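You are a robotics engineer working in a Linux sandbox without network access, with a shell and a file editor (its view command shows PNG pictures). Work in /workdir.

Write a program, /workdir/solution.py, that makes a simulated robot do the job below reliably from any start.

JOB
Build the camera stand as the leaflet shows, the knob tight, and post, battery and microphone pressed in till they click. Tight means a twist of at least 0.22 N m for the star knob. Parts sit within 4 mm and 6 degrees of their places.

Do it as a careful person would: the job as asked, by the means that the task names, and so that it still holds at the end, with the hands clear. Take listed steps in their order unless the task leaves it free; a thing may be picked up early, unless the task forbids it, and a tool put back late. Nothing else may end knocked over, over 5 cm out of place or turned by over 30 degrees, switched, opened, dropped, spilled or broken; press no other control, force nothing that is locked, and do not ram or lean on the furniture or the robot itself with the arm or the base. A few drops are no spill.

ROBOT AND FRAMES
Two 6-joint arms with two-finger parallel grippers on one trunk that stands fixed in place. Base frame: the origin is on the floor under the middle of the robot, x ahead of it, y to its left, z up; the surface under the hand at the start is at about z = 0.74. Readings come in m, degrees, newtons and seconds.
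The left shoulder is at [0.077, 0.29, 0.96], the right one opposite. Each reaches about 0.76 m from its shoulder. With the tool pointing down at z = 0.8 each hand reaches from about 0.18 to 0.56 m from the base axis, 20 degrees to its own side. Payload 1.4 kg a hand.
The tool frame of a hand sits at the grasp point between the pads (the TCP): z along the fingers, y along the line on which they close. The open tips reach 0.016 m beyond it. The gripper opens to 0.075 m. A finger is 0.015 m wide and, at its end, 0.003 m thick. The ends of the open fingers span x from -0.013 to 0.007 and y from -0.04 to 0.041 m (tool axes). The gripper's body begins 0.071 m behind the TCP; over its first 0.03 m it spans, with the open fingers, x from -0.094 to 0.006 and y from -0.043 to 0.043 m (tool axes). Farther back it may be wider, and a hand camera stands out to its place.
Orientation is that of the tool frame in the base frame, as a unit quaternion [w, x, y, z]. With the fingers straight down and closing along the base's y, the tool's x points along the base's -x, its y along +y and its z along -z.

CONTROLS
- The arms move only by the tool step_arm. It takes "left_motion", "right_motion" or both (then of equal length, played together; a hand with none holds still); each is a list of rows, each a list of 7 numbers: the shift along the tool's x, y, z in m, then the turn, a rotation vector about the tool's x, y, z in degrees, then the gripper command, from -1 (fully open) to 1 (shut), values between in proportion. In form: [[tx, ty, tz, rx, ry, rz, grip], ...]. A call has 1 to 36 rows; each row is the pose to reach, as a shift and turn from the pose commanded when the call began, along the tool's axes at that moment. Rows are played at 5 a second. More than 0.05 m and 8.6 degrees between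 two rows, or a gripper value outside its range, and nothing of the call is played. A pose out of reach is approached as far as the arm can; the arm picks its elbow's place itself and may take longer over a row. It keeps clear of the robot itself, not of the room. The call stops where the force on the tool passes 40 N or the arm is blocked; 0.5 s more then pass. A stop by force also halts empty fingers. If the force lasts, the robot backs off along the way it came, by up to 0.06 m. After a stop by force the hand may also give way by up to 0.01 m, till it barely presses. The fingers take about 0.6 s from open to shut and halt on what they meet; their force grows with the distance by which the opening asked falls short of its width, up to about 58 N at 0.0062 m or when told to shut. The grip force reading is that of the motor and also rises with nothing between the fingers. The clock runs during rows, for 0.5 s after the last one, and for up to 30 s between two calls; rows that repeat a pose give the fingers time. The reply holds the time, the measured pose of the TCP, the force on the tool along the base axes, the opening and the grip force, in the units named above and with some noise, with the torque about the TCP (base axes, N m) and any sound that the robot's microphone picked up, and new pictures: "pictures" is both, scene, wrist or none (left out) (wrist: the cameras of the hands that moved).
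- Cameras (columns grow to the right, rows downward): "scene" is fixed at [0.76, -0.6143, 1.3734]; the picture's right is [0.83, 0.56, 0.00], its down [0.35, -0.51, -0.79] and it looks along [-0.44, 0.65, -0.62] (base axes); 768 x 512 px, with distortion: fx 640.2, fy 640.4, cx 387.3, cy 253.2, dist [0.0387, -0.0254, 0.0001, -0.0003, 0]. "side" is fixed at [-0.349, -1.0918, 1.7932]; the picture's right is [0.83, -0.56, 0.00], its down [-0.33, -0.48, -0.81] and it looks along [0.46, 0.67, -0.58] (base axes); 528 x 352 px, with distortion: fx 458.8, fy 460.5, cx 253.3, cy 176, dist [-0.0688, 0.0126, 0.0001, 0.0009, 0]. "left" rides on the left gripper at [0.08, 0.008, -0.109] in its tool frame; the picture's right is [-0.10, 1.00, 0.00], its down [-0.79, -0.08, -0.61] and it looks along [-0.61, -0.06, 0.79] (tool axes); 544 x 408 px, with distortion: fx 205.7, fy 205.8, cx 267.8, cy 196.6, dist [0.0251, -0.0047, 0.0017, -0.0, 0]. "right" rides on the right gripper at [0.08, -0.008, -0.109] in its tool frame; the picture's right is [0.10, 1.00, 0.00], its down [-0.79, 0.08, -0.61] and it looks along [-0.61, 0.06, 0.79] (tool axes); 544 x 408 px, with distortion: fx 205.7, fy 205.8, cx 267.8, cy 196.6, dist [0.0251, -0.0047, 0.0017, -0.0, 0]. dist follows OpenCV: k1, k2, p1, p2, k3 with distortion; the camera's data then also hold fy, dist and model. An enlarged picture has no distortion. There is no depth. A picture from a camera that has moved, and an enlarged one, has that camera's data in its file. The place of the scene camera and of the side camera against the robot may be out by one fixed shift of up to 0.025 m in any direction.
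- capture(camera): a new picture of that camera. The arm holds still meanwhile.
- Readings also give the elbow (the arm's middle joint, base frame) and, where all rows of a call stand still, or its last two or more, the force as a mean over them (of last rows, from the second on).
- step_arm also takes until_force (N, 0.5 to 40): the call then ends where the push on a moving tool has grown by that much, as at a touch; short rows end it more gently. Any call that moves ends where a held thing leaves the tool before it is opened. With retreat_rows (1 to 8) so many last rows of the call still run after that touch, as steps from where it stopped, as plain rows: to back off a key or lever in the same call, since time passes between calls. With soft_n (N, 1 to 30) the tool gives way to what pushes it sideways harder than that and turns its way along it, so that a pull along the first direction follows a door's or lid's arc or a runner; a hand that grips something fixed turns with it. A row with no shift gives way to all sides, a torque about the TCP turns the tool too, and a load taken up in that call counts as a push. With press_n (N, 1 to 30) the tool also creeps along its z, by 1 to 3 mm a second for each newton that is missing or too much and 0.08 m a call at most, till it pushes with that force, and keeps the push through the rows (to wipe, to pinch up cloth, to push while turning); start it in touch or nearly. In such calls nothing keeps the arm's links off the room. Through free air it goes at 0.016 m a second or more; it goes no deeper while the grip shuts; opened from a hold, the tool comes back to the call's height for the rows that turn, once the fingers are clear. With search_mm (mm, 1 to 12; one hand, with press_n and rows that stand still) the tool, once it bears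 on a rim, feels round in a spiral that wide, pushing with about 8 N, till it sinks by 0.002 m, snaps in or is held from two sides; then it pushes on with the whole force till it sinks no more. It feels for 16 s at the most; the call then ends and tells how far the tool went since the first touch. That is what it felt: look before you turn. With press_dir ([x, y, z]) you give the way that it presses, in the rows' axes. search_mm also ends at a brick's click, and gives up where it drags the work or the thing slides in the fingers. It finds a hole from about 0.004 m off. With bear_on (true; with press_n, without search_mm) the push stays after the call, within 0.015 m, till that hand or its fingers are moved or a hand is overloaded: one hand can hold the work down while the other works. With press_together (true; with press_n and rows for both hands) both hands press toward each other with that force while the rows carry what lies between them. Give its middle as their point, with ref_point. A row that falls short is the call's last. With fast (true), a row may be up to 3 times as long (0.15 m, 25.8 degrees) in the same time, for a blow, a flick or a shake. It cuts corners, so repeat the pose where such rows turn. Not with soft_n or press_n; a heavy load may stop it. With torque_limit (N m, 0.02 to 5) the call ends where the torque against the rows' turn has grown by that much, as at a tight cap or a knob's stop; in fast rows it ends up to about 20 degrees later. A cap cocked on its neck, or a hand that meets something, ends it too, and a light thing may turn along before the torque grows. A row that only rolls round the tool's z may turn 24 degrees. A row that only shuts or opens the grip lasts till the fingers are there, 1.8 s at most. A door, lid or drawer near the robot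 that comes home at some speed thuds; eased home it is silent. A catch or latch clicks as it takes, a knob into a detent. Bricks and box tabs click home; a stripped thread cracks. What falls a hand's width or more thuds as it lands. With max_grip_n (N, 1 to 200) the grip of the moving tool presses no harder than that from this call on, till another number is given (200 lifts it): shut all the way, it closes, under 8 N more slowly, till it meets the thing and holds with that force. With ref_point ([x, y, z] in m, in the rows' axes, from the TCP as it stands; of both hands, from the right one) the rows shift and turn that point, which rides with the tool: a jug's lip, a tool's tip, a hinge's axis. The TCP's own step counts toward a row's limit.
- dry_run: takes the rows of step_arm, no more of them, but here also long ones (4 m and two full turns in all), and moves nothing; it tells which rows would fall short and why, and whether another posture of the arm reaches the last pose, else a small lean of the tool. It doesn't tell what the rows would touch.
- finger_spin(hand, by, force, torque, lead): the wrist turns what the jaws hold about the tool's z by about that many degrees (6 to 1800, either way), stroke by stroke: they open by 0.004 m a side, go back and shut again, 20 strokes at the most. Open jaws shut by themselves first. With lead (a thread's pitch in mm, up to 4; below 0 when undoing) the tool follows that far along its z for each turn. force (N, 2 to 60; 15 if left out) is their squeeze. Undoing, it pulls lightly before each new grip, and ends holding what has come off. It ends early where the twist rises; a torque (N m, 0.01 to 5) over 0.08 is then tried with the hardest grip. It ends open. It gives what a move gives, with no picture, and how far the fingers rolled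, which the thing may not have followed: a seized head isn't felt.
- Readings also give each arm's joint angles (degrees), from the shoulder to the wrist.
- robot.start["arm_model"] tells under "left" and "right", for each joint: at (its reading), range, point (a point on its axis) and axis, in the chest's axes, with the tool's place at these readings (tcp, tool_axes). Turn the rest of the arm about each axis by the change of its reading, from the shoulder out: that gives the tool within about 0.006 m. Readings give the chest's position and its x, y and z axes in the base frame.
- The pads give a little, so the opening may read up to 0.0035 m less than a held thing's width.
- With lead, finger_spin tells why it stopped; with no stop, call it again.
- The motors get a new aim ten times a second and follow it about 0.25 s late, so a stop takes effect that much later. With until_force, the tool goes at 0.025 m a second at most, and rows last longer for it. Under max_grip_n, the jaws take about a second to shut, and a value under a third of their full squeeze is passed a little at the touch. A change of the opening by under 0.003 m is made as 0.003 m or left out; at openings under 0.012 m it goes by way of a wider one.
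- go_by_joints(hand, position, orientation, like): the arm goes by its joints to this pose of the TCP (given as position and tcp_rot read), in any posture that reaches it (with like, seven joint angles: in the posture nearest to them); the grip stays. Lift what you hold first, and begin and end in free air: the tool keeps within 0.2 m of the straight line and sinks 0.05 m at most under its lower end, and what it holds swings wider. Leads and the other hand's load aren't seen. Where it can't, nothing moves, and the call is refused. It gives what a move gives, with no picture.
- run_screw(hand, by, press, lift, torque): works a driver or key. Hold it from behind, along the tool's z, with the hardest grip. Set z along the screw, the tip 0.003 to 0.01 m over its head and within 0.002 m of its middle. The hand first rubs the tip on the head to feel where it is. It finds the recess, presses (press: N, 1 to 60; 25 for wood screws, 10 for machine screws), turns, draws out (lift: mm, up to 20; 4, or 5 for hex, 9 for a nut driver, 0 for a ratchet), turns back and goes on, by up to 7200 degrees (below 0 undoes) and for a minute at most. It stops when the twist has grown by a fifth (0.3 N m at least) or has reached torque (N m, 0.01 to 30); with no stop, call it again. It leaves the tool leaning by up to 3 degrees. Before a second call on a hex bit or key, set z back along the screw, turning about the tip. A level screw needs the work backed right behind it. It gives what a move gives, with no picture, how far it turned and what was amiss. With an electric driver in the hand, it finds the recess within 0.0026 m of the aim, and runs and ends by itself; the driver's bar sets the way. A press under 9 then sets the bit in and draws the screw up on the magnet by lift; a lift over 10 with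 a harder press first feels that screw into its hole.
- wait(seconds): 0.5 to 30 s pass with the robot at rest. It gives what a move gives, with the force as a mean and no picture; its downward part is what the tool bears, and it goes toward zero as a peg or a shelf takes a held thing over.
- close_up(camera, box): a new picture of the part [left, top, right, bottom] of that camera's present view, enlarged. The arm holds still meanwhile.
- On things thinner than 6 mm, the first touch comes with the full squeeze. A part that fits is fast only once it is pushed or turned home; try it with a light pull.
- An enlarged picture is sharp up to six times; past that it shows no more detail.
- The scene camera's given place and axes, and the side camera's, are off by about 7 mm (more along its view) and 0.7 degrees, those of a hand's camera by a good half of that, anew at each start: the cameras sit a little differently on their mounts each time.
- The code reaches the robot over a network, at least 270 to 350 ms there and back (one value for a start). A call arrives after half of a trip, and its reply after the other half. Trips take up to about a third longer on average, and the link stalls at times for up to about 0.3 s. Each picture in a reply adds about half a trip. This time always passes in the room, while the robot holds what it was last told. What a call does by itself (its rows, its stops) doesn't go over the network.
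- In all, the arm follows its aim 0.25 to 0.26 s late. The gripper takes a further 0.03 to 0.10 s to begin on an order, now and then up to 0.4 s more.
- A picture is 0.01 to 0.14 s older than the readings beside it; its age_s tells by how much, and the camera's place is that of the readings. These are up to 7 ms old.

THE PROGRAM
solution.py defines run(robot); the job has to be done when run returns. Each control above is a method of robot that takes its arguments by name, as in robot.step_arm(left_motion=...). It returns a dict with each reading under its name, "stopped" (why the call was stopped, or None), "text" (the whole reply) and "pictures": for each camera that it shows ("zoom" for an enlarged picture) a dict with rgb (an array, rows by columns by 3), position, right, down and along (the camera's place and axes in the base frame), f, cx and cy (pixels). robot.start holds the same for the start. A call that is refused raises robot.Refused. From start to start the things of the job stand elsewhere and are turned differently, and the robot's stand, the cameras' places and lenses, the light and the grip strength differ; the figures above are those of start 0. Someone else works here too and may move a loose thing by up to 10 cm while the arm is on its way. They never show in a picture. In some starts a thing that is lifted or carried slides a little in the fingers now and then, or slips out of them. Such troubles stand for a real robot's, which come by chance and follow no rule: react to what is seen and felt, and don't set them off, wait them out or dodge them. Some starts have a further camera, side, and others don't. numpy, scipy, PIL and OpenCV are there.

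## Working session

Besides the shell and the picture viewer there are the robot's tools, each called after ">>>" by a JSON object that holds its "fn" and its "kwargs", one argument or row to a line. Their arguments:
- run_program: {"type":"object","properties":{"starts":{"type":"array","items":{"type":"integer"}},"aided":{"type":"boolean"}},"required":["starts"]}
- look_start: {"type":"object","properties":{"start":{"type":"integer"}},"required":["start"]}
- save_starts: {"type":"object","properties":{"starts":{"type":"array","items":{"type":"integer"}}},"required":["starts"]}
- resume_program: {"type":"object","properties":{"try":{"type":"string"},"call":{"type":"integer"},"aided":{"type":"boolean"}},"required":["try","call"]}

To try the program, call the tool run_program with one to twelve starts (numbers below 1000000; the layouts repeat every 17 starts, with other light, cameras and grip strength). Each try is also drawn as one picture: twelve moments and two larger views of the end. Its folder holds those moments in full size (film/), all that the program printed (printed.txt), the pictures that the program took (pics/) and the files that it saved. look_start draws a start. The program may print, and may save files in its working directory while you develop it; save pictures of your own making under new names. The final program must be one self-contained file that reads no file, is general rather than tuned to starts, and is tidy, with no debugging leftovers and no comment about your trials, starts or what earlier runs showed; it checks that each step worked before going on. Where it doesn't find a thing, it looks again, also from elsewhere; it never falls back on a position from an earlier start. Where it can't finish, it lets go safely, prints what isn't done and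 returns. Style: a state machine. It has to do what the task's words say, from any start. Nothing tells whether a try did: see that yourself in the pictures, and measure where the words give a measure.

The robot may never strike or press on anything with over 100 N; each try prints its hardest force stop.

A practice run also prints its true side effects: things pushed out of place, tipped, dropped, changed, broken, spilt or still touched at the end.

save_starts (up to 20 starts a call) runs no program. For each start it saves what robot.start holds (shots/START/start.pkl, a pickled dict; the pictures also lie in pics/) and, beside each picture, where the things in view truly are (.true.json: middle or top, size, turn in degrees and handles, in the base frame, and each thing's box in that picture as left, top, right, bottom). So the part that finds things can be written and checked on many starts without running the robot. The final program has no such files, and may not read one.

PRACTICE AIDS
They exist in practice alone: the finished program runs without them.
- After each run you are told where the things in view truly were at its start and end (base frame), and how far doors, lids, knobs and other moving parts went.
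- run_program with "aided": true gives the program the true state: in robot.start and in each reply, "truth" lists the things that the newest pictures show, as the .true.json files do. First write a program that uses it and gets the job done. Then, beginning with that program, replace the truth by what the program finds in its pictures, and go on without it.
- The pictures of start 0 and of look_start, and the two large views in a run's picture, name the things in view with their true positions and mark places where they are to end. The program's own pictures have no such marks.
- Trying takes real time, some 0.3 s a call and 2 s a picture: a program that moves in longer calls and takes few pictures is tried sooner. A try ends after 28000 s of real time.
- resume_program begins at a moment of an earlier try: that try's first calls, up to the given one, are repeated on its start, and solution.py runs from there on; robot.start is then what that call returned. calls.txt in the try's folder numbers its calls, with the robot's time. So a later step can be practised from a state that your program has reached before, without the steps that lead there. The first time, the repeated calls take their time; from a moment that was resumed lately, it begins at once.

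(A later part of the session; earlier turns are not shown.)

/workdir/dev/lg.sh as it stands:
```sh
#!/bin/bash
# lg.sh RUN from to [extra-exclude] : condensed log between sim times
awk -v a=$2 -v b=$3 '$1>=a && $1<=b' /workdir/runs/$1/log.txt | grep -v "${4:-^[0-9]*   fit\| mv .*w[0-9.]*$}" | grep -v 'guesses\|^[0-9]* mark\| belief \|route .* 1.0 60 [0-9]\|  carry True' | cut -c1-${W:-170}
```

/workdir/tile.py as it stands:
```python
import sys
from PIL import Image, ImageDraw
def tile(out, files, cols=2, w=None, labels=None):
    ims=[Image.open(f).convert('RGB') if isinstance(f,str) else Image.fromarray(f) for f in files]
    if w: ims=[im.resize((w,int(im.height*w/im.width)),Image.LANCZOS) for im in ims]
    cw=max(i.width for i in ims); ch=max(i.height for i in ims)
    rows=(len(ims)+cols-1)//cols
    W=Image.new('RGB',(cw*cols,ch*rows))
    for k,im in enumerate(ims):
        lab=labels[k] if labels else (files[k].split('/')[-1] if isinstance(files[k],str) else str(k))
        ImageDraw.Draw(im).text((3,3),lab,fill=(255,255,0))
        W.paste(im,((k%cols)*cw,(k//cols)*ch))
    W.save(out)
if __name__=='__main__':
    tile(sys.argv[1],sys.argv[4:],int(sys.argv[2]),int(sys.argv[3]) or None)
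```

```bash
cd /workdir; W=210 dev/lg.sh 028_start95 840 1265 'fit|belief' | head -150
```

```text
844     mv r 18 [ 387.6 -144.6  987.3] lead [-0.   -0.04  0.37  0.07  0.16 -0.04] F [0.8 0.4 0.3] w41.0 heard: snap
844 push 19 [-0.29 -0.14  2.75] [0.5  0.26 0.21] heard: snap
844 == release battery call 391
849   fit 176 right battery OK  s0.65 n145 seen1.00 sur2.7 tint0.71 c0.00 [-2.4 -2.5  3. ] [-0.8  1.  -0.6] 
849   fit 176 right camera OK  s0.72 n174 seen0.44 sur1.4 tint0.99 c0.00 [ 1.2 -0.   0.7] [ 0.1 -0.2 -0.1] 
849   shifted battery plate
849   fit 177 scene battery OK  s0.83 n124 seen0.70 sur1.8 tint0.95 c0.00 [-0.9 -4.4  0.3] [ 0.5 -0.7 -0.3] 
849   fit 177 scene camera OK  s0.49 n204 seen0.45 sur1.3 tint0.97 c0.00 [-0.2  0.1  0.2] [0.  0.1 0. ] 
849 == check_seat battery call 396
849 seated battery [ 0.54 -0.2   1.32] [ 0.13  0.2  -0.06]
849 == next_step battery call 396
849   fit 178 scene plate OK  s0.64 n653 seen0.81 sur1.3 tint0.91 c0.00 [0.3 0.5 0.1] [ 0.  -0.   0.1] 
849   fit 178 scene block OK  s0.78 n91 seen0.29 sur1.3 tint1.00 c0.00 [-0.1  0.1  0.4] [-0.  0. -0.] 
849 == look_ahead microphone call 397
849 == choose microphone call 397
849 plan microphone 0 False ('right', 3.59, 0.016, [11.0, 0.0, 44.0], 'skew', 0, 'tilt', 18, None)
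849 == approach microphone call 397
858   fit 179 right plate OK  s0.69 n294 seen0.35 sur1.3 tint0.79 c0.00 [-1.7 -1.7 -0.8] [-0.2  0.4 -0.1] 
858   fit 180 right microphone OK  s0.68 n181 seen1.00 sur1.1 tint0.72 c1.00 [0.6 0.2 0.3] [ 0.1 -0.  -0.3] 
858   fit 181 scene microphone OK  s0.59 n98 seen0.46 sur0.5 tint1.00 c0.00 [ 0.1  0.  -0. ] [ 0. -0.  0.] 
861   fit 182 right microphone OK  s0.67 n188 seen1.00 sur2.2 tint0.71 c1.00 [-1.4  0.6  0.6] [0.1 0.1 0.1] 
866   fit 183 right microphone OK  s0.66 n200 seen1.00 sur1.0 tint0.69 c1.00 [ 0.4 -0.3  0.4] [-0.  -0.1 -0. ] 
866 pick miss [ 0.36  0.83 -1.51] [-0.32  0.1  -0.14]
866 == grasp microphone call 406
868 grasped 0.0148 0.016
870 == carry microphone call 408
870   fit 184 right microphone OK  s0.84 n87 seen0.43 sur0.4 tint0.59 c1.00 [ 0.1  0.1 -0.1] [ 0.1 -0.7 -0.4] 
870   fit 185 scene microphone OK  s0.64 n51 seen0.24 sur1.3 tint1.00 c0.00 [ 0.3 -0.2  0.7] [-0.2  0.9 -0.2] 
870 plan microphone 0 False ('right', 3.02, 0.016, [12.0, 0.0, 44.0], 'skew', 0, 'tilt', 18, None)
884   fit 186 right plate OK  s0.74 n495 seen0.85 sur1.4 tint0.68 c0.00 [ 0.1 -1.2 -1.9] [-0.3  0.1 -0.2] 
884   fit 186 right block OK  s0.55 n209 seen0.77 sur1.1 tint1.00 c0.00 [0.  0.  0.7] [ 0.1 -0.1  0. ] 
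884 == align microphone call 413
884   fit 187 right microphone BAD s0.06 n85 seen0.42 sur0.2 tint0.06 c0.00 [-0.  0.  0.] [ 0. -0.  0.] 
884   fit 187 right plate OK  s0.79 n331 seen0.57 sur0.8 tint0.60 c0.00 [-0.   0.2  0. ] [0.  0.  0.1] 
884   fit 188 right microphone BAD s0.06 n85 seen0.42 sur0.1 tint0.06 c0.00 [-0. -0. -0.] [-0. -0.  0.] 
884 misplaced [-1.2  -3.12 27.2 ] [-0.88  0.15 -0.3 ] sigma [0.8  0.18 0.17] [None, None, None, None] [True, None, None, None]
889   fit 189 right microphone BAD s0.08 n68 seen0.34 sur0.4 tint0.14 c0.00 [-0.1 -0.1 -0. ] [-0. -0.  0.] 
889   fit 189 right plate BAD s0.76 n141 seen0.25 sur1.3 tint0.32 c0.00 [-0.5  0.6  0. ] [0.1 0.1 0.1] 
889 misplaced [-0.56 -0.75 21.35] [-0.05 -0.16 -0.12] sigma [0.84 0.54 0.42] [None, None, None, None] [None, None, None, None]
889 == insert microphone call 417
894 sunk [ 0.02 -0.3  15.8 ] [ 0.6 -0.4 -0.7]
902 wiggled [ 3.03 -7.81  6.3 ] [ 0.5  0.2 -1.1]
902 == lower microphone call 419
907 home [ 0.93  0.88 -1.84] [-0.7  0.1  0.2]
907 == press microphone call 420
911 push 19 [ 2.05 -2.74 -5.65] [-1.   -0.36 -0.66] 
916 push 23 [ 2.09 -2.82 -5.8 ] [-0.75 -0.43 -0.62] 
922 push 27 [ 3.05 -2.26 -5.64] [-0.64 -0.55 -0.61] 
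928 push 31 [ 2.99 -2.24 -5.64] [-0.63 -0.52 -0.53] 
928 !! MISHAP the microphone did not click
928 == recover microphone call 424
933 == carry microphone call 426
933   fit 190 right microphone BAD s0.06 n85 seen0.42 sur0.6 tint0.06 c0.00 [0.1 0.2 0.1] [ 0.1 -0.1  0. ] 
933   fit 191 right microphone BAD s0.05 n85 seen0.42 sur0.3 tint0.05 c0.00 [0.  0.1 0. ] [ 0.  -0.1  0. ] 
933 plan microphone 0 False ('right', 3.02, 0.016, [12.0, 0.0, 44.0], 'skew', 0, 'tilt', 67, None)
936   fit 192 right plate OK  s0.74 n496 seen0.86 sur0.7 tint0.71 c0.00 [-0.2 -0.3 -0.7] [-0.1  0.1 -0.1] 
936   fit 192 right block OK  s0.57 n212 seen0.78 sur0.8 tint1.00 c0.00 [ 0.2 -0.1  0.3] [ 0.  -0.1 -0. ] 
936 == align microphone call 430
936   fit 193 right microphone BAD s0.05 n85 seen0.42 sur0.2 tint0.06 c0.00 [0. 0. 0.] [ 0. -0.  0.] 
936   fit 193 right plate OK  s0.78 n324 seen0.56 sur0.7 tint0.64 c0.00 [-0.   0.2  0. ] [0.  0.  0.1] 
936   fit 194 right microphone BAD s0.05 n85 seen0.42 sur0.2 tint0.06 c0.00 [-0. -0. -0.] [-0. -0.  0.] 
936 misplaced [ 1.83  0.71 27.34] [-0.26 -0.05 -0.55] sigma [0.79 0.17 0.16] [None, None, None, None] [True, None, None, None]
941   fit 195 right microphone BAD s0.06 n68 seen0.34 sur0.4 tint0.13 c0.00 [0.1 0.2 0. ] [ 0.1 -0.   0. ] 
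941   fit 195 right plate BAD s0.77 n143 seen0.25 sur1.7 tint0.27 c0.00 [ 0.6 -0.  -0.1] [ 0.1 -0.  -0. ] 
941 misplaced [ 0.93 -0.39 20.94] [-0.15 -0.3  -0.11] sigma [0.82 0.46 0.35] [None, None, None, None] [None, None, None, None]
941 == insert microphone call 434
946 sunk [ 0.26  0.52 17.57] [-0.1 -0.8 -0.1]
954 wiggled [ 2.71 -7.02  7.27] [ 1.6 -0.9 -1.2]
954 == lower microphone call 436
959 home [ 0.1  -0.49 -2.4 ] [ 0.5 -0.2 -0.6]
959 == press microphone call 437
963 push 19 [ 1.19 -2.98 -5.38] [-0.87 -0.37 -0.5 ] 
968 push 23 [ 1.5  -2.76 -5.65] [-0.83 -0.46 -0.57] 
974 push 27 [ 1.66 -2.33 -6.42] [-0.76 -0.5  -0.59] 
980 push 31 [ 1.15 -1.75 -7.22] [-0.63 -0.62 -0.48] 
980 !! MISHAP the microphone did not click
980 == recover microphone call 441
985 == carry microphone call 443
985   fit 196 right microphone BAD s0.10 n85 seen0.42 sur0.4 tint0.03 c0.00 [ 0.1  0.1 -0. ] [ 0.2 -0.  -0. ] 
985   fit 197 right microphone BAD s0.10 n85 seen0.42 sur0.4 tint0.03 c0.00 [ 0.1  0.1 -0. ] [ 0.2 -0.1 -0. ] 
985 plan microphone 0 False ('right', 3.02, 0.016, [12.0, 0.0, 44.0], 'skew', 0, 'tilt', 67, None)
988   fit 198 right plate OK  s0.73 n494 seen0.85 sur1.0 tint0.69 c0.00 [ 0.6 -0.8 -0.7] [-0.2 -0.1 -0.1] 
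988   fit 198 right block OK  s0.55 n212 seen0.78 sur0.9 tint1.00 c0.00 [ 0.1 -0.1  0.4] [ 0. -0. -0.] 
988 == align microphone call 447
988   fit 199 right microphone BAD s0.09 n85 seen0.42 sur0.4 tint0.03 c0.00 [0.1 0.1 0. ] [ 0.2 -0.  -0. ] 
988   fit 199 right plate OK  s0.80 n325 seen0.56 sur0.7 tint0.64 c0.00 [-0.1  0.1  0. ] [ 0.  -0.   0.1] 
988   fit 200 right microphone BAD s0.10 n85 seen0.42 sur0.4 tint0.03 c0.00 [ 0.1  0.1 -0. ] [ 0.2 -0.1 -0. ] 
988 misplaced [-1.07  0.03 27.29] [-0.17 -0.07  0.  ] sigma [0.78 0.17 0.16] [None, None, None, None] [True, None, None, None]
994   fit 201 right microphone BAD s0.11 n68 seen0.34 sur0.7 tint0.06 c0.00 [-0.1 -0.2 -0.1] [-0.1  0.  -0. ] 
994   fit 201 right plate BAD s0.75 n137 seen0.24 sur2.2 tint0.32 c0.00 [-1.   0.8  0.1] [0.1 0.1 0.1] 
994 misplaced [ 0.45  0.39 21.75] [-0.03 -0.13  0.  ] sigma [0.81 0.46 0.35] [None, None, None, None] [None, None, None, None]
994 == insert microphone call 451
999 sunk [ 0.58  1.07 17.43] [0.2 0.2 0.5]
1007 wiggled [ 3.16 -6.11  8.41] [ 2.3 -0.5 -1.8]
1007 == lower microphone call 453
1012 home [ 0.28 -1.41 -2.87] [-0.3 -0.3 -1.3]
1012 == press microphone call 454
1016 push 19 [ 2.47 -4.03 -6.75] [-1.22 -0.55 -0.83] 
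1021 push 23 [ 2.68 -3.93 -7.02] [-0.88 -0.63 -0.93] 
1027 push 27 [ 2.65 -3.74 -6.99] [-0.8  -0.61 -0.97] 
1033 push 31 [ 2.72 -3.78 -7.09] [-0.79 -0.64 -0.94] 
1033 !! MISHAP the microphone did not click
1033 == recover microphone call 458
1038 == carry microphone call 460
1038   fit 202 right microphone BAD s0.11 n86 seen0.43 sur1.1 tint0.03 c0.00 [0.3 0.5 0.1] [ 0.4 -0.1 -0. ] 
1038   fit 203 right microphone BAD s0.11 n85 seen0.42 sur1.0 tint0.03 c0.00 [0.2 0.4 0.1] [ 0.4 -0.1 -0. ] 
1038 plan microphone 0 False ('right', 3.02, 0.016, [12.0, 0.0, 44.0], 'skew', 0, 'tilt', 67, None)
1041   fit 204 right plate OK  s0.75 n482 seen0.84 sur0.6 tint0.71 c0.00 [-0.5  0.1 -0.4] [-0.1  0.1  0. ] 
1041   fit 204 right block OK  s0.57 n211 seen0.78 sur0.5 tint1.00 c0.00 [-0.   0.   0.2] [ 0. -0.  0.] 
1041 == align microphone call 464
1041   fit 205 right microphone BAD s0.09 n85 seen0.42 sur0.4 tint0.03 c0.00 [0.1 0.1 0. ] [ 0.2 -0.  -0. ] 
1041   fit 205 right plate OK  s0.78 n324 seen0.56 sur0.8 tint0.72 c0.00 [-0.1  0.2 -0. ] [ 0.  -0.   0.1] 
1041   fit 206 right microphone BAD s0.09 n85 seen0.42 sur0.5 tint0.03 c0.00 [0.1 0.2 0. ] [ 0.3 -0.1 -0. ] 
1041 misplaced [ 1.58  0.63 26.46] [ 0.17 -0.18 -0.24] sigma [0.78 0.17 0.16] [None, None, None, None] [True, None, None, None]
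1046   fit 207 right microphone BAD s0.09 n68 seen0.34 sur0.4 tint0.07 c0.00 [0.1 0.2 0. ] [ 0.2 -0.  -0. ] 
1046   fit 207 right plate BAD s0.78 n144 seen0.25 sur1.7 tint0.21 c0.00 [ 0.3  0.2 -0. ] [0.1 0.  0. ] 
1046 misplaced [ 0.84 -1.02 21.81] [-0.05 -0.03 -0.06] sigma [0.8  0.4  0.31] [None, None, None, None] [None, None, None, None]
1046 == insert microphone call 468
1051 sunk [ 0.52 -0.35 17.19] [-0.2  0.5 -1.7]
1059 wiggled [ 3.14 -8.01  6.88] [ 0.1 -0.8 -0.9]
1059 == lower microphone call 470
1064 home [-0.29 -0.3  -1.69] [-0.7  0.1 -0.4]
1064 == press microphone call 471
1068 push 19 [ 2.08 -2.96 -6.84] [-1.07 -0.42 -0.89] 
1073 push 23 [ 2.27 -2.85 -6.99] [-0.98 -0.54 -0.77] 
1079 push 27 [ 2.02 -2.83 -7.09] [-0.95 -0.49 -0.78] 
1085 push 31 [ 2.03 -2.61 -7.  ] [-0.73 -0.49 -0.82] 
1085 !! MISHAP the microphone did not click
1085 == recover microphone call 475
1090 == carry microphone call 477
1090   fit 208 right microphone BAD s0.09 n85 seen0.42 sur0.5 tint0.03 c0.00 [ 0.1  0.1 -0. ] [ 0.2 -0.1 -0. ] 
1090   fit 209 right microphone BAD s0.09 n85 seen0.42 sur0.4 tint0.03 c0.00 [ 0.1  0.1 -0. ] [ 0.2 -0.1 -0. ] 
1090 plan microphone 0 False ('right', 3.02, 0.016, [12.0, 0.0, 44.0], 'skew', 0, 'tilt', 67, None)
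1093   fit 210 right plate OK  s0.74 n494 seen0.85 sur0.6 tint0.72 c0.00 [ 0.2 -0.5 -0.5] [-0.1  0.  -0.1] 
1093   fit 210 right block OK  s0.56 n212 seen0.78 sur0.6 tint1.00 c0.00 [ 0.1 -0.1  0.2] [ 0. -0. -0.] 
1093 == align microphone call 481
1093   fit 211 right microphone BAD s0.10 n85 seen0.42 sur0.5 tint0.03 c0.00 [0.1 0.2 0. ] [ 0.3 -0.1 -0. ] 
1093   fit 211 right plate OK  s0.78 n325 seen0.56 sur0.8 tint0.70 c0.00 [-0.1  0.2  0. ] [0.  0.  0.1] 
1093   fit 212 right microphone BAD s0.10 n85 seen0.42 sur0.5 tint0.03 c0.00 [ 0.1  0.2 -0. ] [ 0.3 -0.1 -0. ] 
1093 misplaced [-0.4  -0.1  27.52] [ 0.02  0.02 -0.06] sigma [0.77 0.17 0.16] [None, None, None, None] [True, None, None, None]
1099   fit 213 right microphone BAD s0.09 n68 seen0.34 sur0.5 tint0.07 c0.00 [0.1 0.2 0. ] [ 0.2 -0.  -0. ] 
1099   fit 213 right plate OK  s0.77 n142 seen0.25 sur1.9 tint0.40 c0.00 [ 0.3 -0.  -0.2] [ 0.1  0.  -0. ] 
1099 misplaced [-0.76 -0.63 21.47] [-0.14  0.01  0.06] sigma [0.77 0.13 0.13] [None, None, None, None] [True, None, None, None]
1099 == insert microphone call 485
1104 sunk [ 0.26 -0.32 16.82] [ 0.3  0.1 -0.4]
1112 wiggled [ 3.34 -7.02  6.78] [-0.6  0.6 -1.4]
1112 == lower microphone call 487
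1116 home [ 0.97  0.19 -2.12] [-0.2  0.8 -2.9]
1116 == press microphone call 488
1121 push 19 [ 2.72 -2.52 -6.41] [-0.76 -0.54 -0.67] 
```

```bash
cd /workdir; W=210 dev/lg.sh 028_start95 1116 1265 'belief' | head -70; ls runs/028_start95/ov | tail -5; python3 dev/tile.py view/v.png 3 520 runs/028_start95/ov/{184,185,186,187,188,189}.jpg
```

```text
1116 home [ 0.97  0.19 -2.12] [-0.2  0.8 -2.9]
1116 == press microphone call 488
1121 push 19 [ 2.72 -2.52 -6.41] [-0.76 -0.54 -0.67] 
1126 push 23 [ 3.11 -2.43 -6.65] [-0.69 -0.69 -0.66] 
1132 push 27 [ 3.24 -2.17 -6.58] [-0.38 -0.78 -0.63] 
1138 push 31 [ 3.2  -2.08 -6.69] [-0.26 -0.76 -0.67] 
1138 !! MISHAP the microphone did not click
1138 == recover microphone call 492
1142 == carry microphone call 494
1142   fit 214 right microphone BAD s0.09 n85 seen0.42 sur0.5 tint0.03 c0.00 [ 0.1  0.1 -0. ] [ 0.2 -0.  -0. ] 
1142   fit 215 right microphone BAD s0.11 n85 seen0.42 sur0.6 tint0.03 c0.00 [ 0.1  0.2 -0. ] [ 0.3 -0.1 -0. ] 
1142 plan microphone 0 True ('right', 5.38, 0.016, [12.0, 0.0, 44.0], 'skew', 0, 'tilt', 67, [0.28, -0.16])
1155   fit 216 right plate OK  s0.78 n372 seen0.49 sur2.2 tint0.68 c0.00 [ 1.1 -2.4 -0.8] [-0.4 -0.1 -0.3] 
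1155 == set_down microphone call 499
1155   shifted microphone microphone
1155   fit 217 right microphone OK  s0.65 n56 seen0.31 sur3.3 tint0.44 c1.00 [ 0.1 -7.6 -0.1] [-15.9  -0.2  -0.8] 
1155   fit 218 left microphone BAD s0.09 n125 seen0.60 sur3.7 tint0.90 c0.00 [14.8  2.6 -0.8] [ 3.  -1.1  0.8] 
1169   fit 219 right microphone OK  s0.77 n169 seen1.00 sur1.0 tint0.71 c1.00 [0.3 0.5 0.9] [ 0.6 -0.   0.8] 
1169   fit 220 scene microphone OK  s0.76 n66 seen0.35 sur1.6 tint0.37 c1.00 [ 1.4 -1.5 -0.5] [-0.2 -0.   0.1] 
1169 == next_step microphone call 507
1169   fit 221 scene plate OK  s0.72 n213 seen0.26 sur0.6 tint0.99 c0.00 [0.2 0.1 0. ] [ 0.  0. -0.] 
1169   fit 221 scene block OK  s0.79 n84 seen0.27 sur1.0 tint1.00 c0.00 [-0.1  0.1  0.2] [-0.  0. -0.] 
1169 == look_ahead microphone call 508
1169 == choose microphone call 508
1169 plan microphone 0 False ('right', 2.15, 0.016, [7.0, -0.0, 49.0], 'skew', 0, 'tilt', 48, None)
1169 == approach microphone call 508
1181   fit 222 right plate OK  s0.62 n684 seen0.89 sur0.6 tint0.74 c0.00 [-0.8  0.4 -0.4] [-0.   0.2  0. ] 
1181   fit 222 right block OK  s0.54 n177 seen0.57 sur0.4 tint1.00 c0.00 [ 0.2 -0.1 -0.1] [-0.  0. -0.] 
1181   fit 223 right microphone OK  s0.57 n106 seen1.00 sur1.0 tint0.95 c0.00 [-0.5  0.2  0. ] [ 0.2 -0.1  0. ] 
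1181   fit 224 scene microphone OK  s0.68 n137 seen0.72 sur0.4 tint0.68 c1.00 [ 0.   0.  -0.1] [-0.1 -0.  -0. ] 
1185   fit 225 right microphone OK  s0.60 n73 seen1.00 sur0.7 tint0.70 c0.00 [0.3 0.5 0.1] [ 0.1 -0.1  0. ] 
1190   fit 226 right microphone OK  s0.68 n69 seen1.00 sur1.1 tint0.95 c0.00 [ 0.7 -0.7  0.1] [-0.1 -0.1 -0.1] 
1190 pick miss [-0.73  0.22  0.06] [ 0.23 -0.05  0.08]
1190 == grasp microphone call 518
1192 grasped 0.0144 0.016
1194 == carry microphone call 520
1194   fit 227 right microphone OK  s0.84 n69 seen1.00 sur0.5 tint0.96 c0.00 [ 0.2 -0.4  0.4] [ 0.9 -0.2  0. ] 
1194   fit 228 scene microphone OK  s0.67 n63 seen0.33 sur0.6 tint0.91 c0.00 [-0.3  0.4 -0.1] [-0.1  0.1  0.2] 
1194 plan microphone 0 False ('right', 1.04, 0.016, [7.0, 0.0, 48.0], 'skew', 0, 'tilt', 49, None)
1207   fit 229 right plate OK  s0.79 n172 seen0.26 sur0.9 tint1.00 c0.00 [-1.1  0.8  0.3] [ 0.   0.2 -0. ] 
1207 == align microphone call 525
1207   fit 230 right microphone OK  s0.82 n69 seen1.00 sur0.8 tint0.53 c0.00 [-0.1 -0.1  0.2] [-0.1  0.2  0.1] 
1207   fit 230 right plate OK  s0.94 n98 seen0.15 sur1.0 tint1.00 c0.00 [-0.1 -0.2 -0.1] [ 0.  -0.1  0. ] 
1207   fit 231 scene microphone OK  s0.80 n137 seen0.72 sur1.8 tint0.30 c1.00 [-0.1  0.2  0.7] [0.7 0.5 0. ] 
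1207   fit 231 scene plate OK  s0.65 n261 seen0.32 sur1.4 tint0.66 c0.00 [-0.1 -0.4 -0.1] [-0.   0.   0.1] 
1207 misplaced [ 0.76  1.87 28.1 ] [-0.12  0.19 -0.17] sigma [0.23 0.33 0.24] [True, True] [True, True]
1212   fit 232 right microphone OK  s0.82 n61 seen0.88 sur0.9 tint0.58 c0.00 [ 0. -0.  0.] [-0.1  0.1  0. ] 
1212   fit 233 scene microphone OK  s0.80 n137 seen0.72 sur1.1 tint0.32 c1.00 [-0.1  0.3  0.3] [-0.  0.  0.] 
1212   fit 233 scene plate OK  s0.53 n344 seen0.43 sur0.9 tint0.75 c0.00 [ 0.1 -0.1 -0. ] [-0.  0.  0.] 
1212   fit 234 side microphone BAD s0.38 n26 seen0.15 sur0.8 tint1.00 c0.00 [-0.3 -1.7 -2. ] [0.2 0.  0. ] 
1212   fit 234 side plate OK  s0.47 n216 seen0.26 sur1.0 tint0.97 c0.00 [ 4.   0.7 -6.3] [ 0.2 -0.1  0.1] 
1212 misplaced [ 0.24  0.42 21.27] [-0.01  0.07 -0.16] sigma [0.21 0.32 0.25] [True, True, None, None] [None, True, None, True]
1212 == insert microphone call 531
1218 sunk [ 0.44  1.11 18.38] [ 1.3 -1.1 -0.4]
1226 wiggled [ 0.49  1.68 18.1 ] [ 2.6 -0.3  2.2]
1234 wiggled [ 1.03  1.31 18.09] [0.3 0.3 2. ]
1241 wiggled [ 1.88 -0.72  9.31] [ 0.3  0.2 -0.9]
1241 == lower microphone call 535
1245 home [-2.02 -0.63  1.47] [-0.3 -0.5  0.4]
1245 == press microphone call 536
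1250     mv r 18 [ 445.2 -189.1  801.3] lead [-0.04  0.15  0.25 -0.96  0.78  0.06] F [1.4 0.2 2.1] w14.4 heard: snap
1250 push 19 [-1.02 -1.32  0.02] [-0.37  0.04  0.54] heard: snap
1250 == release microphone call 537
1255   fit 235 right microphone OK  s0.67 n88 seen0.85 sur0.8 tint0.75 c0.00 [-0.   0.3 -0.6] [ 0.8 -0.  -0.6] 
1255   fit 235 right plate OK  s0.85 n171 seen0.24 sur0.7 tint0.91 c0.00 [-0.6  0.3  0.4] [ 0.1  0.1 -0. ] 
1255   fit 236 scene microphone OK  s0.79 n157 seen0.84 sur1.9 tint0.69 c0.00 [ 0.5 -0.7  0.3] [-0.6 -0.5  0.2] 
1255   fit 236 scene plate OK  s0.63 n265 seen0.33 sur0.8 tint1.00 c0.00 [-0.1 -0.   0. ] [-0.1  0.   0. ] 
1255 == check_seat microphone call 542
1255 seated microphone [-0.21  0.17  0.03] [0.25 0.09 0.31]
1255 == next_step microphone call 542
235.jpg
236.jpg
237.jpg
238.jpg
239.jpg
python3.13: can't open file '/workdir/dev/tile.py': [Errno 2] No such file or directory
```

```bash
cd /workdir/dev; cat src/f_sight.py
```

```text
# ------------------------------------------------------------------- sight

SIDE_MOUNTS = {side: pose(Rotation.from_matrix([[0.097 * s, -0.7871, -0.6091], [0.9953, 0.0767 * s, 0.0594 * s],
                                                [0, -0.612, 0.7909]]).as_matrix(), (0.08, -0.008 * s, -0.109))
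               for side, s in SIDE.items()}
ON_TABLE = spread(300, 300, 0.3, 0.1, 0.1, 30)
FADING = {"scene": spread(0.08, 0.08, 0.16, 0, 0, 0), "side": spread(2, 2, 4, 0, 0, 0)}
FAIR_SCORE, SURE_SCORE, NEARBY = 0.46, 0.62, 0.16
WORK_AREA = np.array([(x, y, TABLE) for x in np.arange(0.2, 0.8, 0.06) for y in np.arange(-0.42, 0.5, 0.06)])


def along_link(a, b):
    z = unit(b - a)
    x = unit(np.cross(z, (0.1, 1, 0.01)))
    return pose(np.array([x, np.cross(z, x), z]).T, a)


class Sight:
    """Keeps the belief true to the pictures: follows the parts that are known and seeks the others."""

    def __init__(self, robot, belief, openings):
        self.robot, self.belief, self.openings = robot, belief, openings
        self.lenses, self.whites, self.frames = {}, {}, {}
        self.marks = {name: 0.0 for name, part in PARTS.items() if part.mark is not None}
        for camera, picture in robot.start["pictures"].items():
            view = self.lenses[camera] = View(picture)
            if camera in SIDE:
                self.frames[camera] = camera + " eye"
                belief.put(camera + " eye", camera, SIDE_MOUNTS[camera], spread(3.5, 3.5, 6, 0.4, 0.4, 0.4))
            else:
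                self.frames[camera] = camera
                belief.put(camera, None, view.stated_pose, spread(14, 14, 18, 0.6, 0.6, 0.6))

    def known(self):
        return [name for name in PARTS if name in self.belief]

    def snap(self, camera, points=None, border=0.02):
        """A new picture: the whole view, or enlarged round these points. None if they are out of view."""
        if points is None:
            return self.develop(camera, self.robot.capture(camera=camera)["pictures"][camera], True)
        lens = self.lenses[camera]
        placed = apply(inv(self.belief.where(self.frames[camera])), points)
        placed = placed[(placed[:, 2] > 0.03) & lens.inside(lens.project(placed), -20)]
        if not len(placed):
            return None
        pixels, margin = lens.project(placed), lens.f * border / np.median(placed[:, 2])
        low, high = pixels.min(0) - margin, pixels.max(0) + margin
        half = lens.size / 2 * np.clip(((high - low) / lens.size).max(), 1 / 6, 0.95)
        middle = np.clip((low + high) / 2, half, lens.size - half)
        box = [int(round(v)) for v in np.r_[middle - half, middle + half]]
        return self.develop(camera, self.robot.close_up(camera=camera, box=box)["pictures"]["zoom"], False)

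    def develop(self, camera, picture, whole):
        view = View(picture)
        view.camera, view.frame = camera, self.frames[camera]
        if camera in FADING:
            self.belief.loosen(camera, FADING[camera])
        if whole or camera not in self.whites:
            points = apply(inv(self.belief.where(view.frame)), WORK_AREA[np.abs(WORK_AREA[:, 0] - 0.44) < 0.2])
            seen = Match(view, None, self.blockers(view.frame)).unblocked(points)
            colours = view.at(view.colours, view.project(points[seen]))
            if len(colours) > 15:
                colours = colours[np.argsort(colours.sum(1))]
                self.whites[camera] = np.median(colours[len(colours) // 2:len(colours) * 9 // 10], 0)
        view.white = self.whites.get(camera, np.percentile(view.colours[::8, ::8], 75, (0, 1)))
        return view

    def blockers(self, frame, but=None):
        """Whatever may stand before a thing: its shape, the camera's pose in it, and a margin."""
        belief, things = self.belief, []
        for side in SIDE:
            tool, mounting = belief.where(side), belief.mounting(side)
            things += [(FINGERS[s], tool @ shift(y=s * self.openings[side] / 2), 1.5 * MM) for s in (-1, 1)]
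            things.append((HAND, tool, 4 * MM))
            if frame != side + " eye":
                joints = apply(mounting, chain(side, belief.joints[side])[1])
                stalk = apply(tool, [(-0.015, 0, -0.113), (0.09, 0, -0.115)])
                things += [(shape, along_link(a, b), 0.0) for shape, a, b in (
                    (LINK, joints[1], joints[2]), (LINK, joints[2], joints[3]), (WRIST, joints[3], joints[4]),
                    (STALK, *stalk))]
        things += [(PARTS[name].shape, belief.where(name), 0.8 * MM) for name in self.known() if name != but]
        eye = belief.where(frame)
        return [(shape, inv(T) @ eye, margin) for shape, T, margin in things]

    def matcher(self, view, name):
        part = PARTS[name]
        return Match(view, part.shape, self.blockers(view.frame, name), part.tint, part.accent)

    def take_in(self, view, name, fit):
        sighting = view.frame, name, fit.pose, fit.covariance(), fit.covariance() @ fit.pull
        self.belief.observe(*sighting)
        if fit.score > SURE_SCORE:
            self.belief.sightings.append(sighting)

    def calibrate(self, view):
        """Places a hand's camera on its hand by the open fingers."""
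        expected, covariance = self.belief.doubt(view.frame, view.camera)
        fit = Match(view, OPEN_FINGERS).locate(expected, covariance)
        trace("fingers", view.camera, fit and round(fit.score, 2))  #dev
        if fit is None or fit.score < 0.5:
            return False
        fit.information = np.linalg.inv(np.linalg.inv(fit.information) + spread(0.25, 0.15, 0.3, 0.4, 0.4, 0.4))
        fit.pull = np.zeros(6)
        self.take_in(view, view.camera, fit)
        return True

    def slack(self, name):
        """What may have shifted unseen, and how: a held part between the pads, or the foot of a pile on the table."""
        root = self.belief.root(name)
        if root in SIDE:
            A = adjoint(self.belief.between(name, root)[0])
            return name, A @ spread(4, 0.1, 4, 0.3, 6, 0.3) @ A.T
        T = self.belief.where(root)
        return root, about(T, apply(T, PARTS[root].shape.centre), spread(5, 5, 0.05, 0.05, 0.05, 4))

    def follow(self, view, name, widen=1.0):
        """Looks for a part where it is believed to be, and failing that, within its slack.

        True if it is there, False if it should be in sight but is not, None if the picture cannot tell.
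        """
        match = self.matcher(view, name)
        expected, covariance = self.belief.doubt(view.frame, name)
        match.samples(expected)
        if match.in_sight < 28:
            return None
        well_seen = match.in_sight > 0.5 * match.possible
        covariance = 2 * covariance + spread(*SETTLED)
        fit = match.locate(expected, covariance)
        good = self.credible(match, fit, 0.42)
        if widen and not (good and fit.score > 0.52 and fit.surprise < 3.2):
            loose, slack = self.slack(name)
            A = widen * adjoint(self.belief.between(name, loose)[0])
            wide = match.locate(expected, covariance + A @ slack @ A.T)
            if (self.credible(match, wide, 0.5) and wide.share_seen > 0.25
                    and (not good or fit.surprise > 3.2 or wide.score > fit.score + 0.12)):
                trace("  shifted", name, loose)  #dev
                self.belief.reconsider(loose, widen ** 2 * slack)
                fit, good = wide, True
        trace_fit(self, view, name, match, fit, expected, good, None)  #dev
        if not good:
            return False if well_seen else None
        self.belief.loosen(name, spread(*SETTLED))
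        self.take_in(view, name, fit)
        self.read_mark(view, name)
        return True

    def misses(self, view, name):
        """Whether a part should be in plain sight in a picture, and does not show there."""
        match = self.matcher(view, name)
        expected, covariance = self.belief.doubt(view.frame, name)
        match.samples(expected)
        return (match.in_sight > 0.6 * match.possible
                and not self.credible(match, match.locate(expected, 2 * covariance + spread(*SETTLED)), 0.35))

    @staticmethod
    def credible(match, fit, least):
        return (fit is not None and fit.count >= 25 and fit.score > least + 4 / fit.count and fit.surprise < 5
                and (match.tint_share(fit.pose) > 0.35 or match.shows_accent(fit.pose)))

    def read_mark(self, view, name):
        """Tells the marked face of a part from the plain one opposite, and turns the belief round if need be."""
        part = PARTS[name]
        if part.mark is None:
            return
        reverse = part.flip if len(part.likenesses) > len(part.turns) else part.turns[1]
        middle, width, height = part.mark
        face = middle + list(product(np.linspace(-1, 1, 15), np.linspace(-1, 1, 9))) @ np.array([width, height])
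        match, T = self.matcher(view, name), self.belief.between(view.frame, name)[0]
        for sign, S in ((1, T), (-1, T @ reverse)):
            points = apply(S, face)
            facing = -unit(points.mean(0)) @ S[:3, :3] @ unit(np.cross(width, height))
            pixels = view.project(points[match.unblocked(points)])
            if facing > 0.25 and len(pixels) > 0.6 * len(face) and np.ptp(pixels, axis=0).min() > 14:
                low, high = np.percentile(view.at(view.colours, pixels).mean(1), (8, 92))
                self.marks[name] += sign * facing * np.clip((high - low - 0.38) / 0.2, -1, 1)
                trace("mark", name, sign, round(high - low, 2), round(self.marks[name], 2))  #dev
        if self.marks[name] < 0:
            self.belief.relabel(name, reverse)
            self.marks[name] *= -1

    def corners(self, name):
        return apply(self.belief.where(name), PARTS[name].shape.corners)

    def in_sight(self, camera, name):
        """The share of a part's edges that a camera can see now."""
        frame = self.frames[camera]
        match = Match(self.lenses[camera], PARTS[name].shape, self.blockers(frame, name))
        match.samples(self.belief.between(frame, name)[0])
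        return match.in_sight / match.possible

    def look(self, camera, names, points=None, border=0.02, widen=1.0):
        """Takes an enlarged picture of some points (or of the first part) and follows the parts in it."""
        if self.in_sight(camera, names[0]) < 0.12:
            return dict.fromkeys(names)
        view = self.snap(camera, self.corners(names[0]) if points is None else points, border)
        return {name: view and self.follow(view, name, widen) for name in names if name in self.belief}

    def confirm(self, name, cameras, enough=1, **options):
        """Looks at a part with one camera after another, till enough of them have seen it; answers as follow does."""
        results = []
        for camera in cameras:
            if camera in self.frames and results.count(True) < enough:
                results.append(self.look(camera, [name], **options)[name])
        return True if True in results else False if False in results else None

    def overview(self, camera):
        """A whole picture, with the largest known parts followed in it."""
        view = self.snap(camera)
        for name in ("plate", "block"):
            if name in self.belief:
                self.follow(view, name)
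        return view

    def seek(self, view, name, fallen=False, near=None, strict=False):
        """Seeks a part in a whole picture, and makes sure of it in an enlarged one and with other cameras.

        It lies as it was laid out, or (fallen) in any pose, and perhaps on the plate or leaning on something.
        """
        part, belief, guesses = PARTS[name], self.belief, []
        for floor in [0.0] + [PLATE_TOP] * (fallen and name in STEPS and "plate" in belief):
            guesses += self.guesses(view, name, fallen, near, floor)
        guesses += [T @ pose(rz(np.pi)) for T in guesses if name not in STEPS]
        tries, best = self.ranked(view, name, guesses, fallen), None
        for fit, T in tries[:2 + (len(tries) > 2 and tries[2][0] is not None)]:
            if best is None or (fit and best[1].score < SURE_SCORE):
                close = self.snap(view.camera, apply(T, part.shape.corners), 0.035)
                fit, T = self.ranked(close, name, [T], fallen)[0] if close else (None, T)
                if fit and fallen:
                    fit, T = self.ranked(close, name, [T] + part.tumbled(T), fallen)[0]
                if fit and fit.score > (best[1].score if best else FAIR_SCORE):
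                    best = close, fit, T
        if best is None:
            return False
        before, verdicts, score = belief.snapshot(), [], best[1].score
        self.adopt(name, *best, fallen)
        for camera in self.frames:
            if camera != view.camera and True not in verdicts:
                verdicts.append(self.look(camera, [name], border=0.03, widen=0)[name])
        trace("verdicts", name, round(score, 2), verdicts, "up", belief.where(name)[2, :3])  #dev
        if score + 0.2 * (True in verdicts) - 0.08 * verdicts.count(False) < (SURE_SCORE if strict else FAIR_SCORE):
            belief.restore(before)
        return name in belief

    def ranked(self, view, name, guesses, fallen):
        """For each guess its fit (None if that is not credible) and its bettered resting pose; the best first."""
        eye, fits = self.belief.where(view.frame), [self.judge(view, name, T, fallen) for T in guesses]
        tries = [(fit, PARTS[name].laid(T, eye @ fit.pose) if fit else T) for fit, T in zip(fits, guesses)]
        return sorted(tries, key=lambda t: -t[0].score if t[0] else 0)

    def guesses(self, view, name, fallen, near, floor):
        """The likeliest resting poses of a part in a picture, on the table or on the plate's top; the best first."""
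        part, eye = PARTS[name], self.belief.where(view.frame)
        flat, results = Overhead(view, eye, self.blockers(view.frame, name), floor), []
        allowed = np.ones(flat.open.shape, bool) if near is None else np.linalg.norm(flat.GRID - near, axis=2) < NEARBY
        if floor:
            allowed &= (np.abs(apply(inv(self.belief.where("plate")), flat.GRID)[..., :2]) < (0.11, 0.08)).all(2)
        for rest in part.rests if fallen else part.rests[:1]:
            merits, yaws = flat.merits(part, rest)
            merits[~allowed] = 0
            for _ in range(4):
                v, u = np.unravel_index(merits.argmax(), merits.shape)
                results.append((merits[v, u], pose(rz(yaws[v, u]), flat.GRID[v, u] + floor * Z) @ rest))
                cv2.circle(merits, (int(u), int(v)), 7, 0, -1)
        results.sort(key=lambda r: -r[0])
        trace("guesses", view.camera, name, floor, [(round(float(m), 2), (T[:2, 3] * 1e3).round().tolist()) for m, T in results[:4]])  #dev
        results = [T for merit, T in results if merit > max(0.6 * results[0][0], 0.1)]
        if fallen and near is not None and name in self.belief.lost:
            T = part.dropped(self.belief.where(name), TABLE + floor)
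            if np.any(allowed & (np.linalg.norm(flat.GRID - near, axis=2) < flat.CELL)):
                results.insert(0, T)
        return [T for T in results if self.free(name, T, 0.3 if fallen else 0.1)][:4 + fallen]

    def free(self, name, T, overlap):
        """Whether a part could be there without more than this share of it running through another."""
        points = apply(T, PARTS[name].shape.inner)
        return all((PARTS[thing].shape.distance(apply(inv(self.belief.where(thing)), points)) < -MM).mean() < overlap
                   for thing in self.known() if thing != name and self.belief.root(thing) != name)

    def judge(self, view, name, T, fallen):
        """Fits a part round a guessed resting pose; gives the fit if it is credible."""
        match, eye = self.matcher(view, name), self.belief.where(view.frame)
        leeway = spread(7, 7, 4, 7, 7, 10) if fallen else spread(4, 4, 0.3, 0.3, 0.3, 6)
        covariance = (about(T, apply(T, PARTS[name].shape.centre), leeway)
                      + adjoint(inv(T)) @ self.belief.doubt(view.frame, None)[1] @ adjoint(inv(T)).T)
        fit = match.locate(inv(eye) @ T, covariance)
        good = (self.credible(match, fit, 0.4) and fit.share_seen > 0.45
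                and (match.accent is None or match.shows_accent(fit.pose)))
        trace_fit(self, view, name, match, fit, inv(eye) @ T, good, "judge")  #dev
        return fit if good else None

    def adopt(self, name, view, fit, T, fallen):
        """Takes a part as resting about as T says, and seen as the fit says."""
        covariance = ON_TABLE + fallen * spread(0, 0, 4, 7, 7, 0)
        self.belief.put(name, None, T, about(T, apply(T, PARTS[name].shape.centre), covariance))
        self.take_in(view, name, fit)
        if name in self.marks:
            self.marks[name] = 0.0
            self.read_mark(view, name)
```

```bash
cd /workdir; python3 tile.py view/v.png 3 520 runs/028_start95/ov/{184,185,186,187,189,217}.jpg
```

```text
(no output)
```

View /workdir/view/v.png

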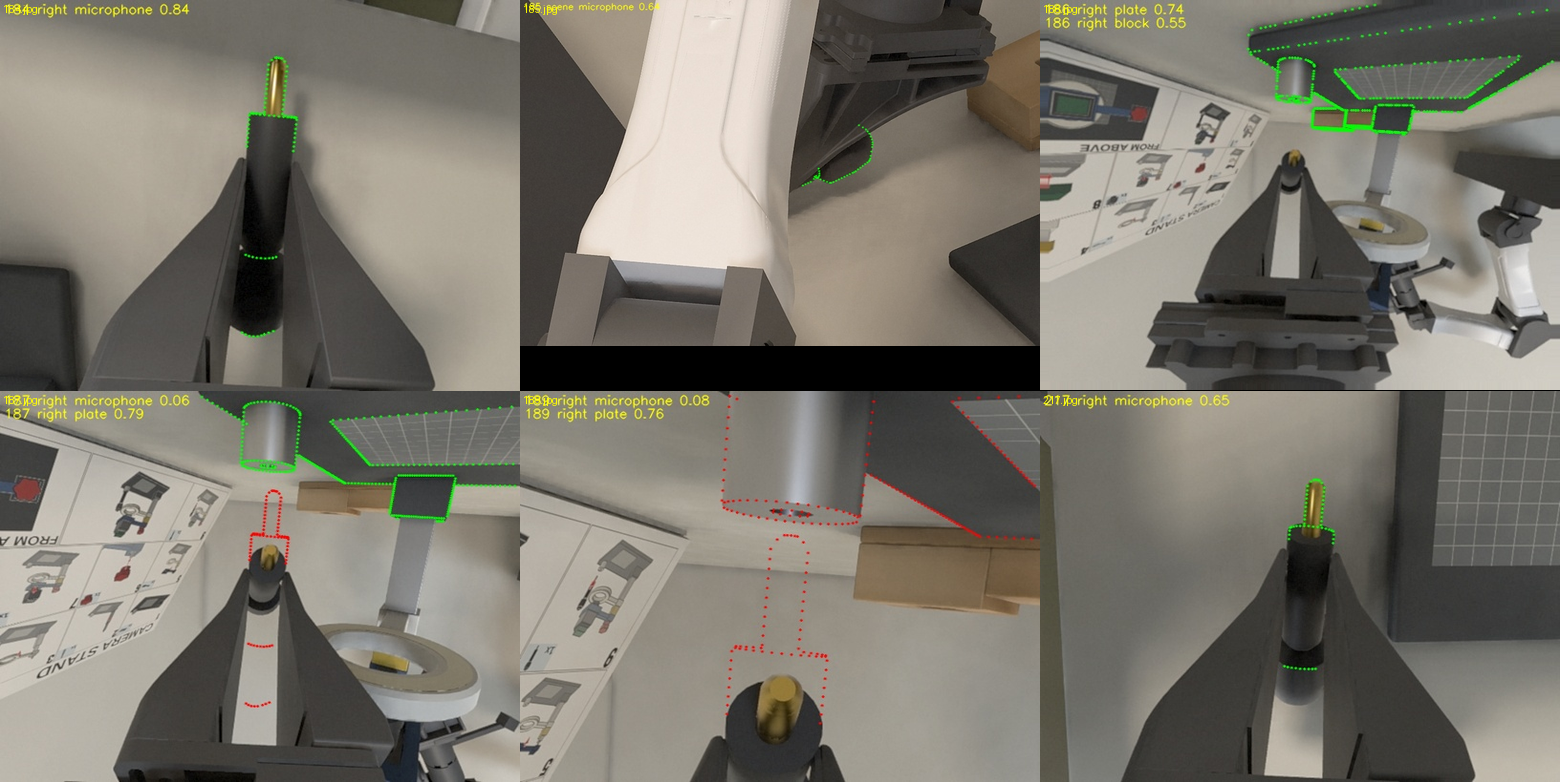

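```bash
cd /workdir; python3 - <<'EOF'
import glob,re
n=0
for f in sorted(glob.glob('runs/02[2-8]_start*/log.txt')):
    L=open(f).read().split('\n')
    for i,l in enumerate(L):
        if '== align' in l:
            for m in L[i+1:i+25]:
                if ' misplaced ' in m or 'MISHAP' in m:
                    n+=1
                    h=re.findall(r'\[((?:True|False|None)[^\]]*)\]',m)
                    if 'MISHAP' in m or 'True' not in h[0]: print(f[5:16],l,'|',m[-90:])
                    break
print(n)
EOF
cat dev/base.py; ls runs/028_start95/pics | sed -n '1,3p'; grep -nE '^ *41[2-8]\b' runs/028_start95/calls.txt | cut -c1-200; ls runs/028_start95/pics | grep -E '^41[0-9]'
```

```text
025_start65 329 == align arm call 166 | 329 !! MISHAP the arm is not seen in the hand
026_start65 859 == align camera call 374 | 859 !! MISHAP the camera is not seen in the hand
028_start95 884 == align microphone call 413 | 0.88  0.15 -0.3 ] sigma [0.8  0.18 0.17] [None, None, None, None] [True, None, None, None]
028_start95 936 == align microphone call 430 | 0.26 -0.05 -0.55] sigma [0.79 0.17 0.16] [None, None, None, None] [True, None, None, None]
028_start95 988 == align microphone call 447 | 0.17 -0.07  0.  ] sigma [0.78 0.17 0.16] [None, None, None, None] [True, None, None, None]
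028_start95 1041 == align microphone call 464 | 0.17 -0.18 -0.24] sigma [0.78 0.17 0.16] [None, None, None, None] [True, None, None, None]
028_start95 1093 == align microphone call 481 | 0.02  0.02 -0.06] sigma [0.77 0.17 0.16] [None, None, None, None] [True, None, None, None]
460
import sys,glob,pickle,time,os
for f in sorted(glob.glob('/workdir/dev/src/*.py')): exec(compile(open(f).read(),f,'exec'))
np.set_printoptions(precision=2,suppress=True,linewidth=200)
sys.path.insert(0,'/workdir');from tile import tile
def true_pose(truth,n):
    t=[t for t in truth if t['name']==TRUE[n][0]]
    if not t: return None
    return pose(rz(t[0]['yaw']*DEG),t[0]['centre'])@shift(*-np.array(TRUE[n][1])*MM)
def overlay(view,m,T,gamma=0.7,im=None):
    if im is None: im=np.ascontiguousarray((255*(view.rgb/255.)**gamma).astype(np.uint8))
    _,px,n,o=m.samples(T,3000)
    for p,k in zip(px,o): cv2.circle(im,tuple(np.round(p*16).astype(int)),14,(0,255,0) if k else (0,255,255),-1,cv2.LINE_AA,4)
    return im
def mount0(h):
    s=SIDE[h];R=np.array([[0.097*s,0.9953,0],[-0.7871,0.0767*s,-0.612],[-0.6091,0.0594*s,0.7909]]).T;u,_,v=np.linalg.svd(R);return pose(u@v,[0.08,-0.008*s,-0.109])
def plot(x,y,w=300,h=200,label=''):
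    im=np.full((h,w,3),255,np.uint8);x=np.array(x,float);y=np.array(y,float)
    u=10+(x-x.min())/(np.ptp(x)+1e-9)*(w-20);v=h-14-(y-y.min())/(np.ptp(y)+1e-9)*(h-34)
    P=np.c_[u,v].round().astype(np.int32);cv2.polylines(im,[P],False,(120,120,255),1,cv2.LINE_AA)
    for p in P: cv2.circle(im,tuple(map(int,p)),2,(0,0,0),-1)
    cv2.putText(im,f'{label} y {y.min():.2f}..{y.max():.2f} x {np.ptp(x):.2f}',(25,12),0,.4,(200,0,0),1,cv2.LINE_AA);cv2.rectangle(im,(0,0),(w-1,h-1),(0,0,0))
    return im
import json
def shot(s):
    st=pickle.load(open(f'/workdir/shots/{s}/start.pkl','rb'));tr={}
    for f in glob.glob(f'/workdir/shots/{s}/pics/*.true.json'):
        for t in json.load(open(f))['things']: tr[t['name']]=t
    return st,list(tr.values())
def load(run,call):
    class Rb: pass
    TRACE['robot']=Rb()
    return Un(open(f'/workdir/runs/{run}/st/{call}.pkl','rb')).load()[0]
_load=load
def load(run,call):
    b=_load(run,call)
    if not hasattr(b.belief,'sightings'): b.belief.sightings=[]
    return b
_load2=load
def load(run,call):
    b=_load2(run,call);fix_old(b);return b
000_left.json
000_left.png
000_right.json
412:412 883.7 s step_arm
413:413 884.0 s capture
414:414 884.6 s close_up
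415:415 885.2 s close_up
416:416 889.4 s step_arm
417:417 889.8 s close_up
418:418 894.4 s step_arm
412_right.json
412_right.png
413_zoom.json
413_zoom.png
414_zoom.json
414_zoom.png
416_zoom.json
416_zoom.png
418_zoom.json
418_zoom.png
```

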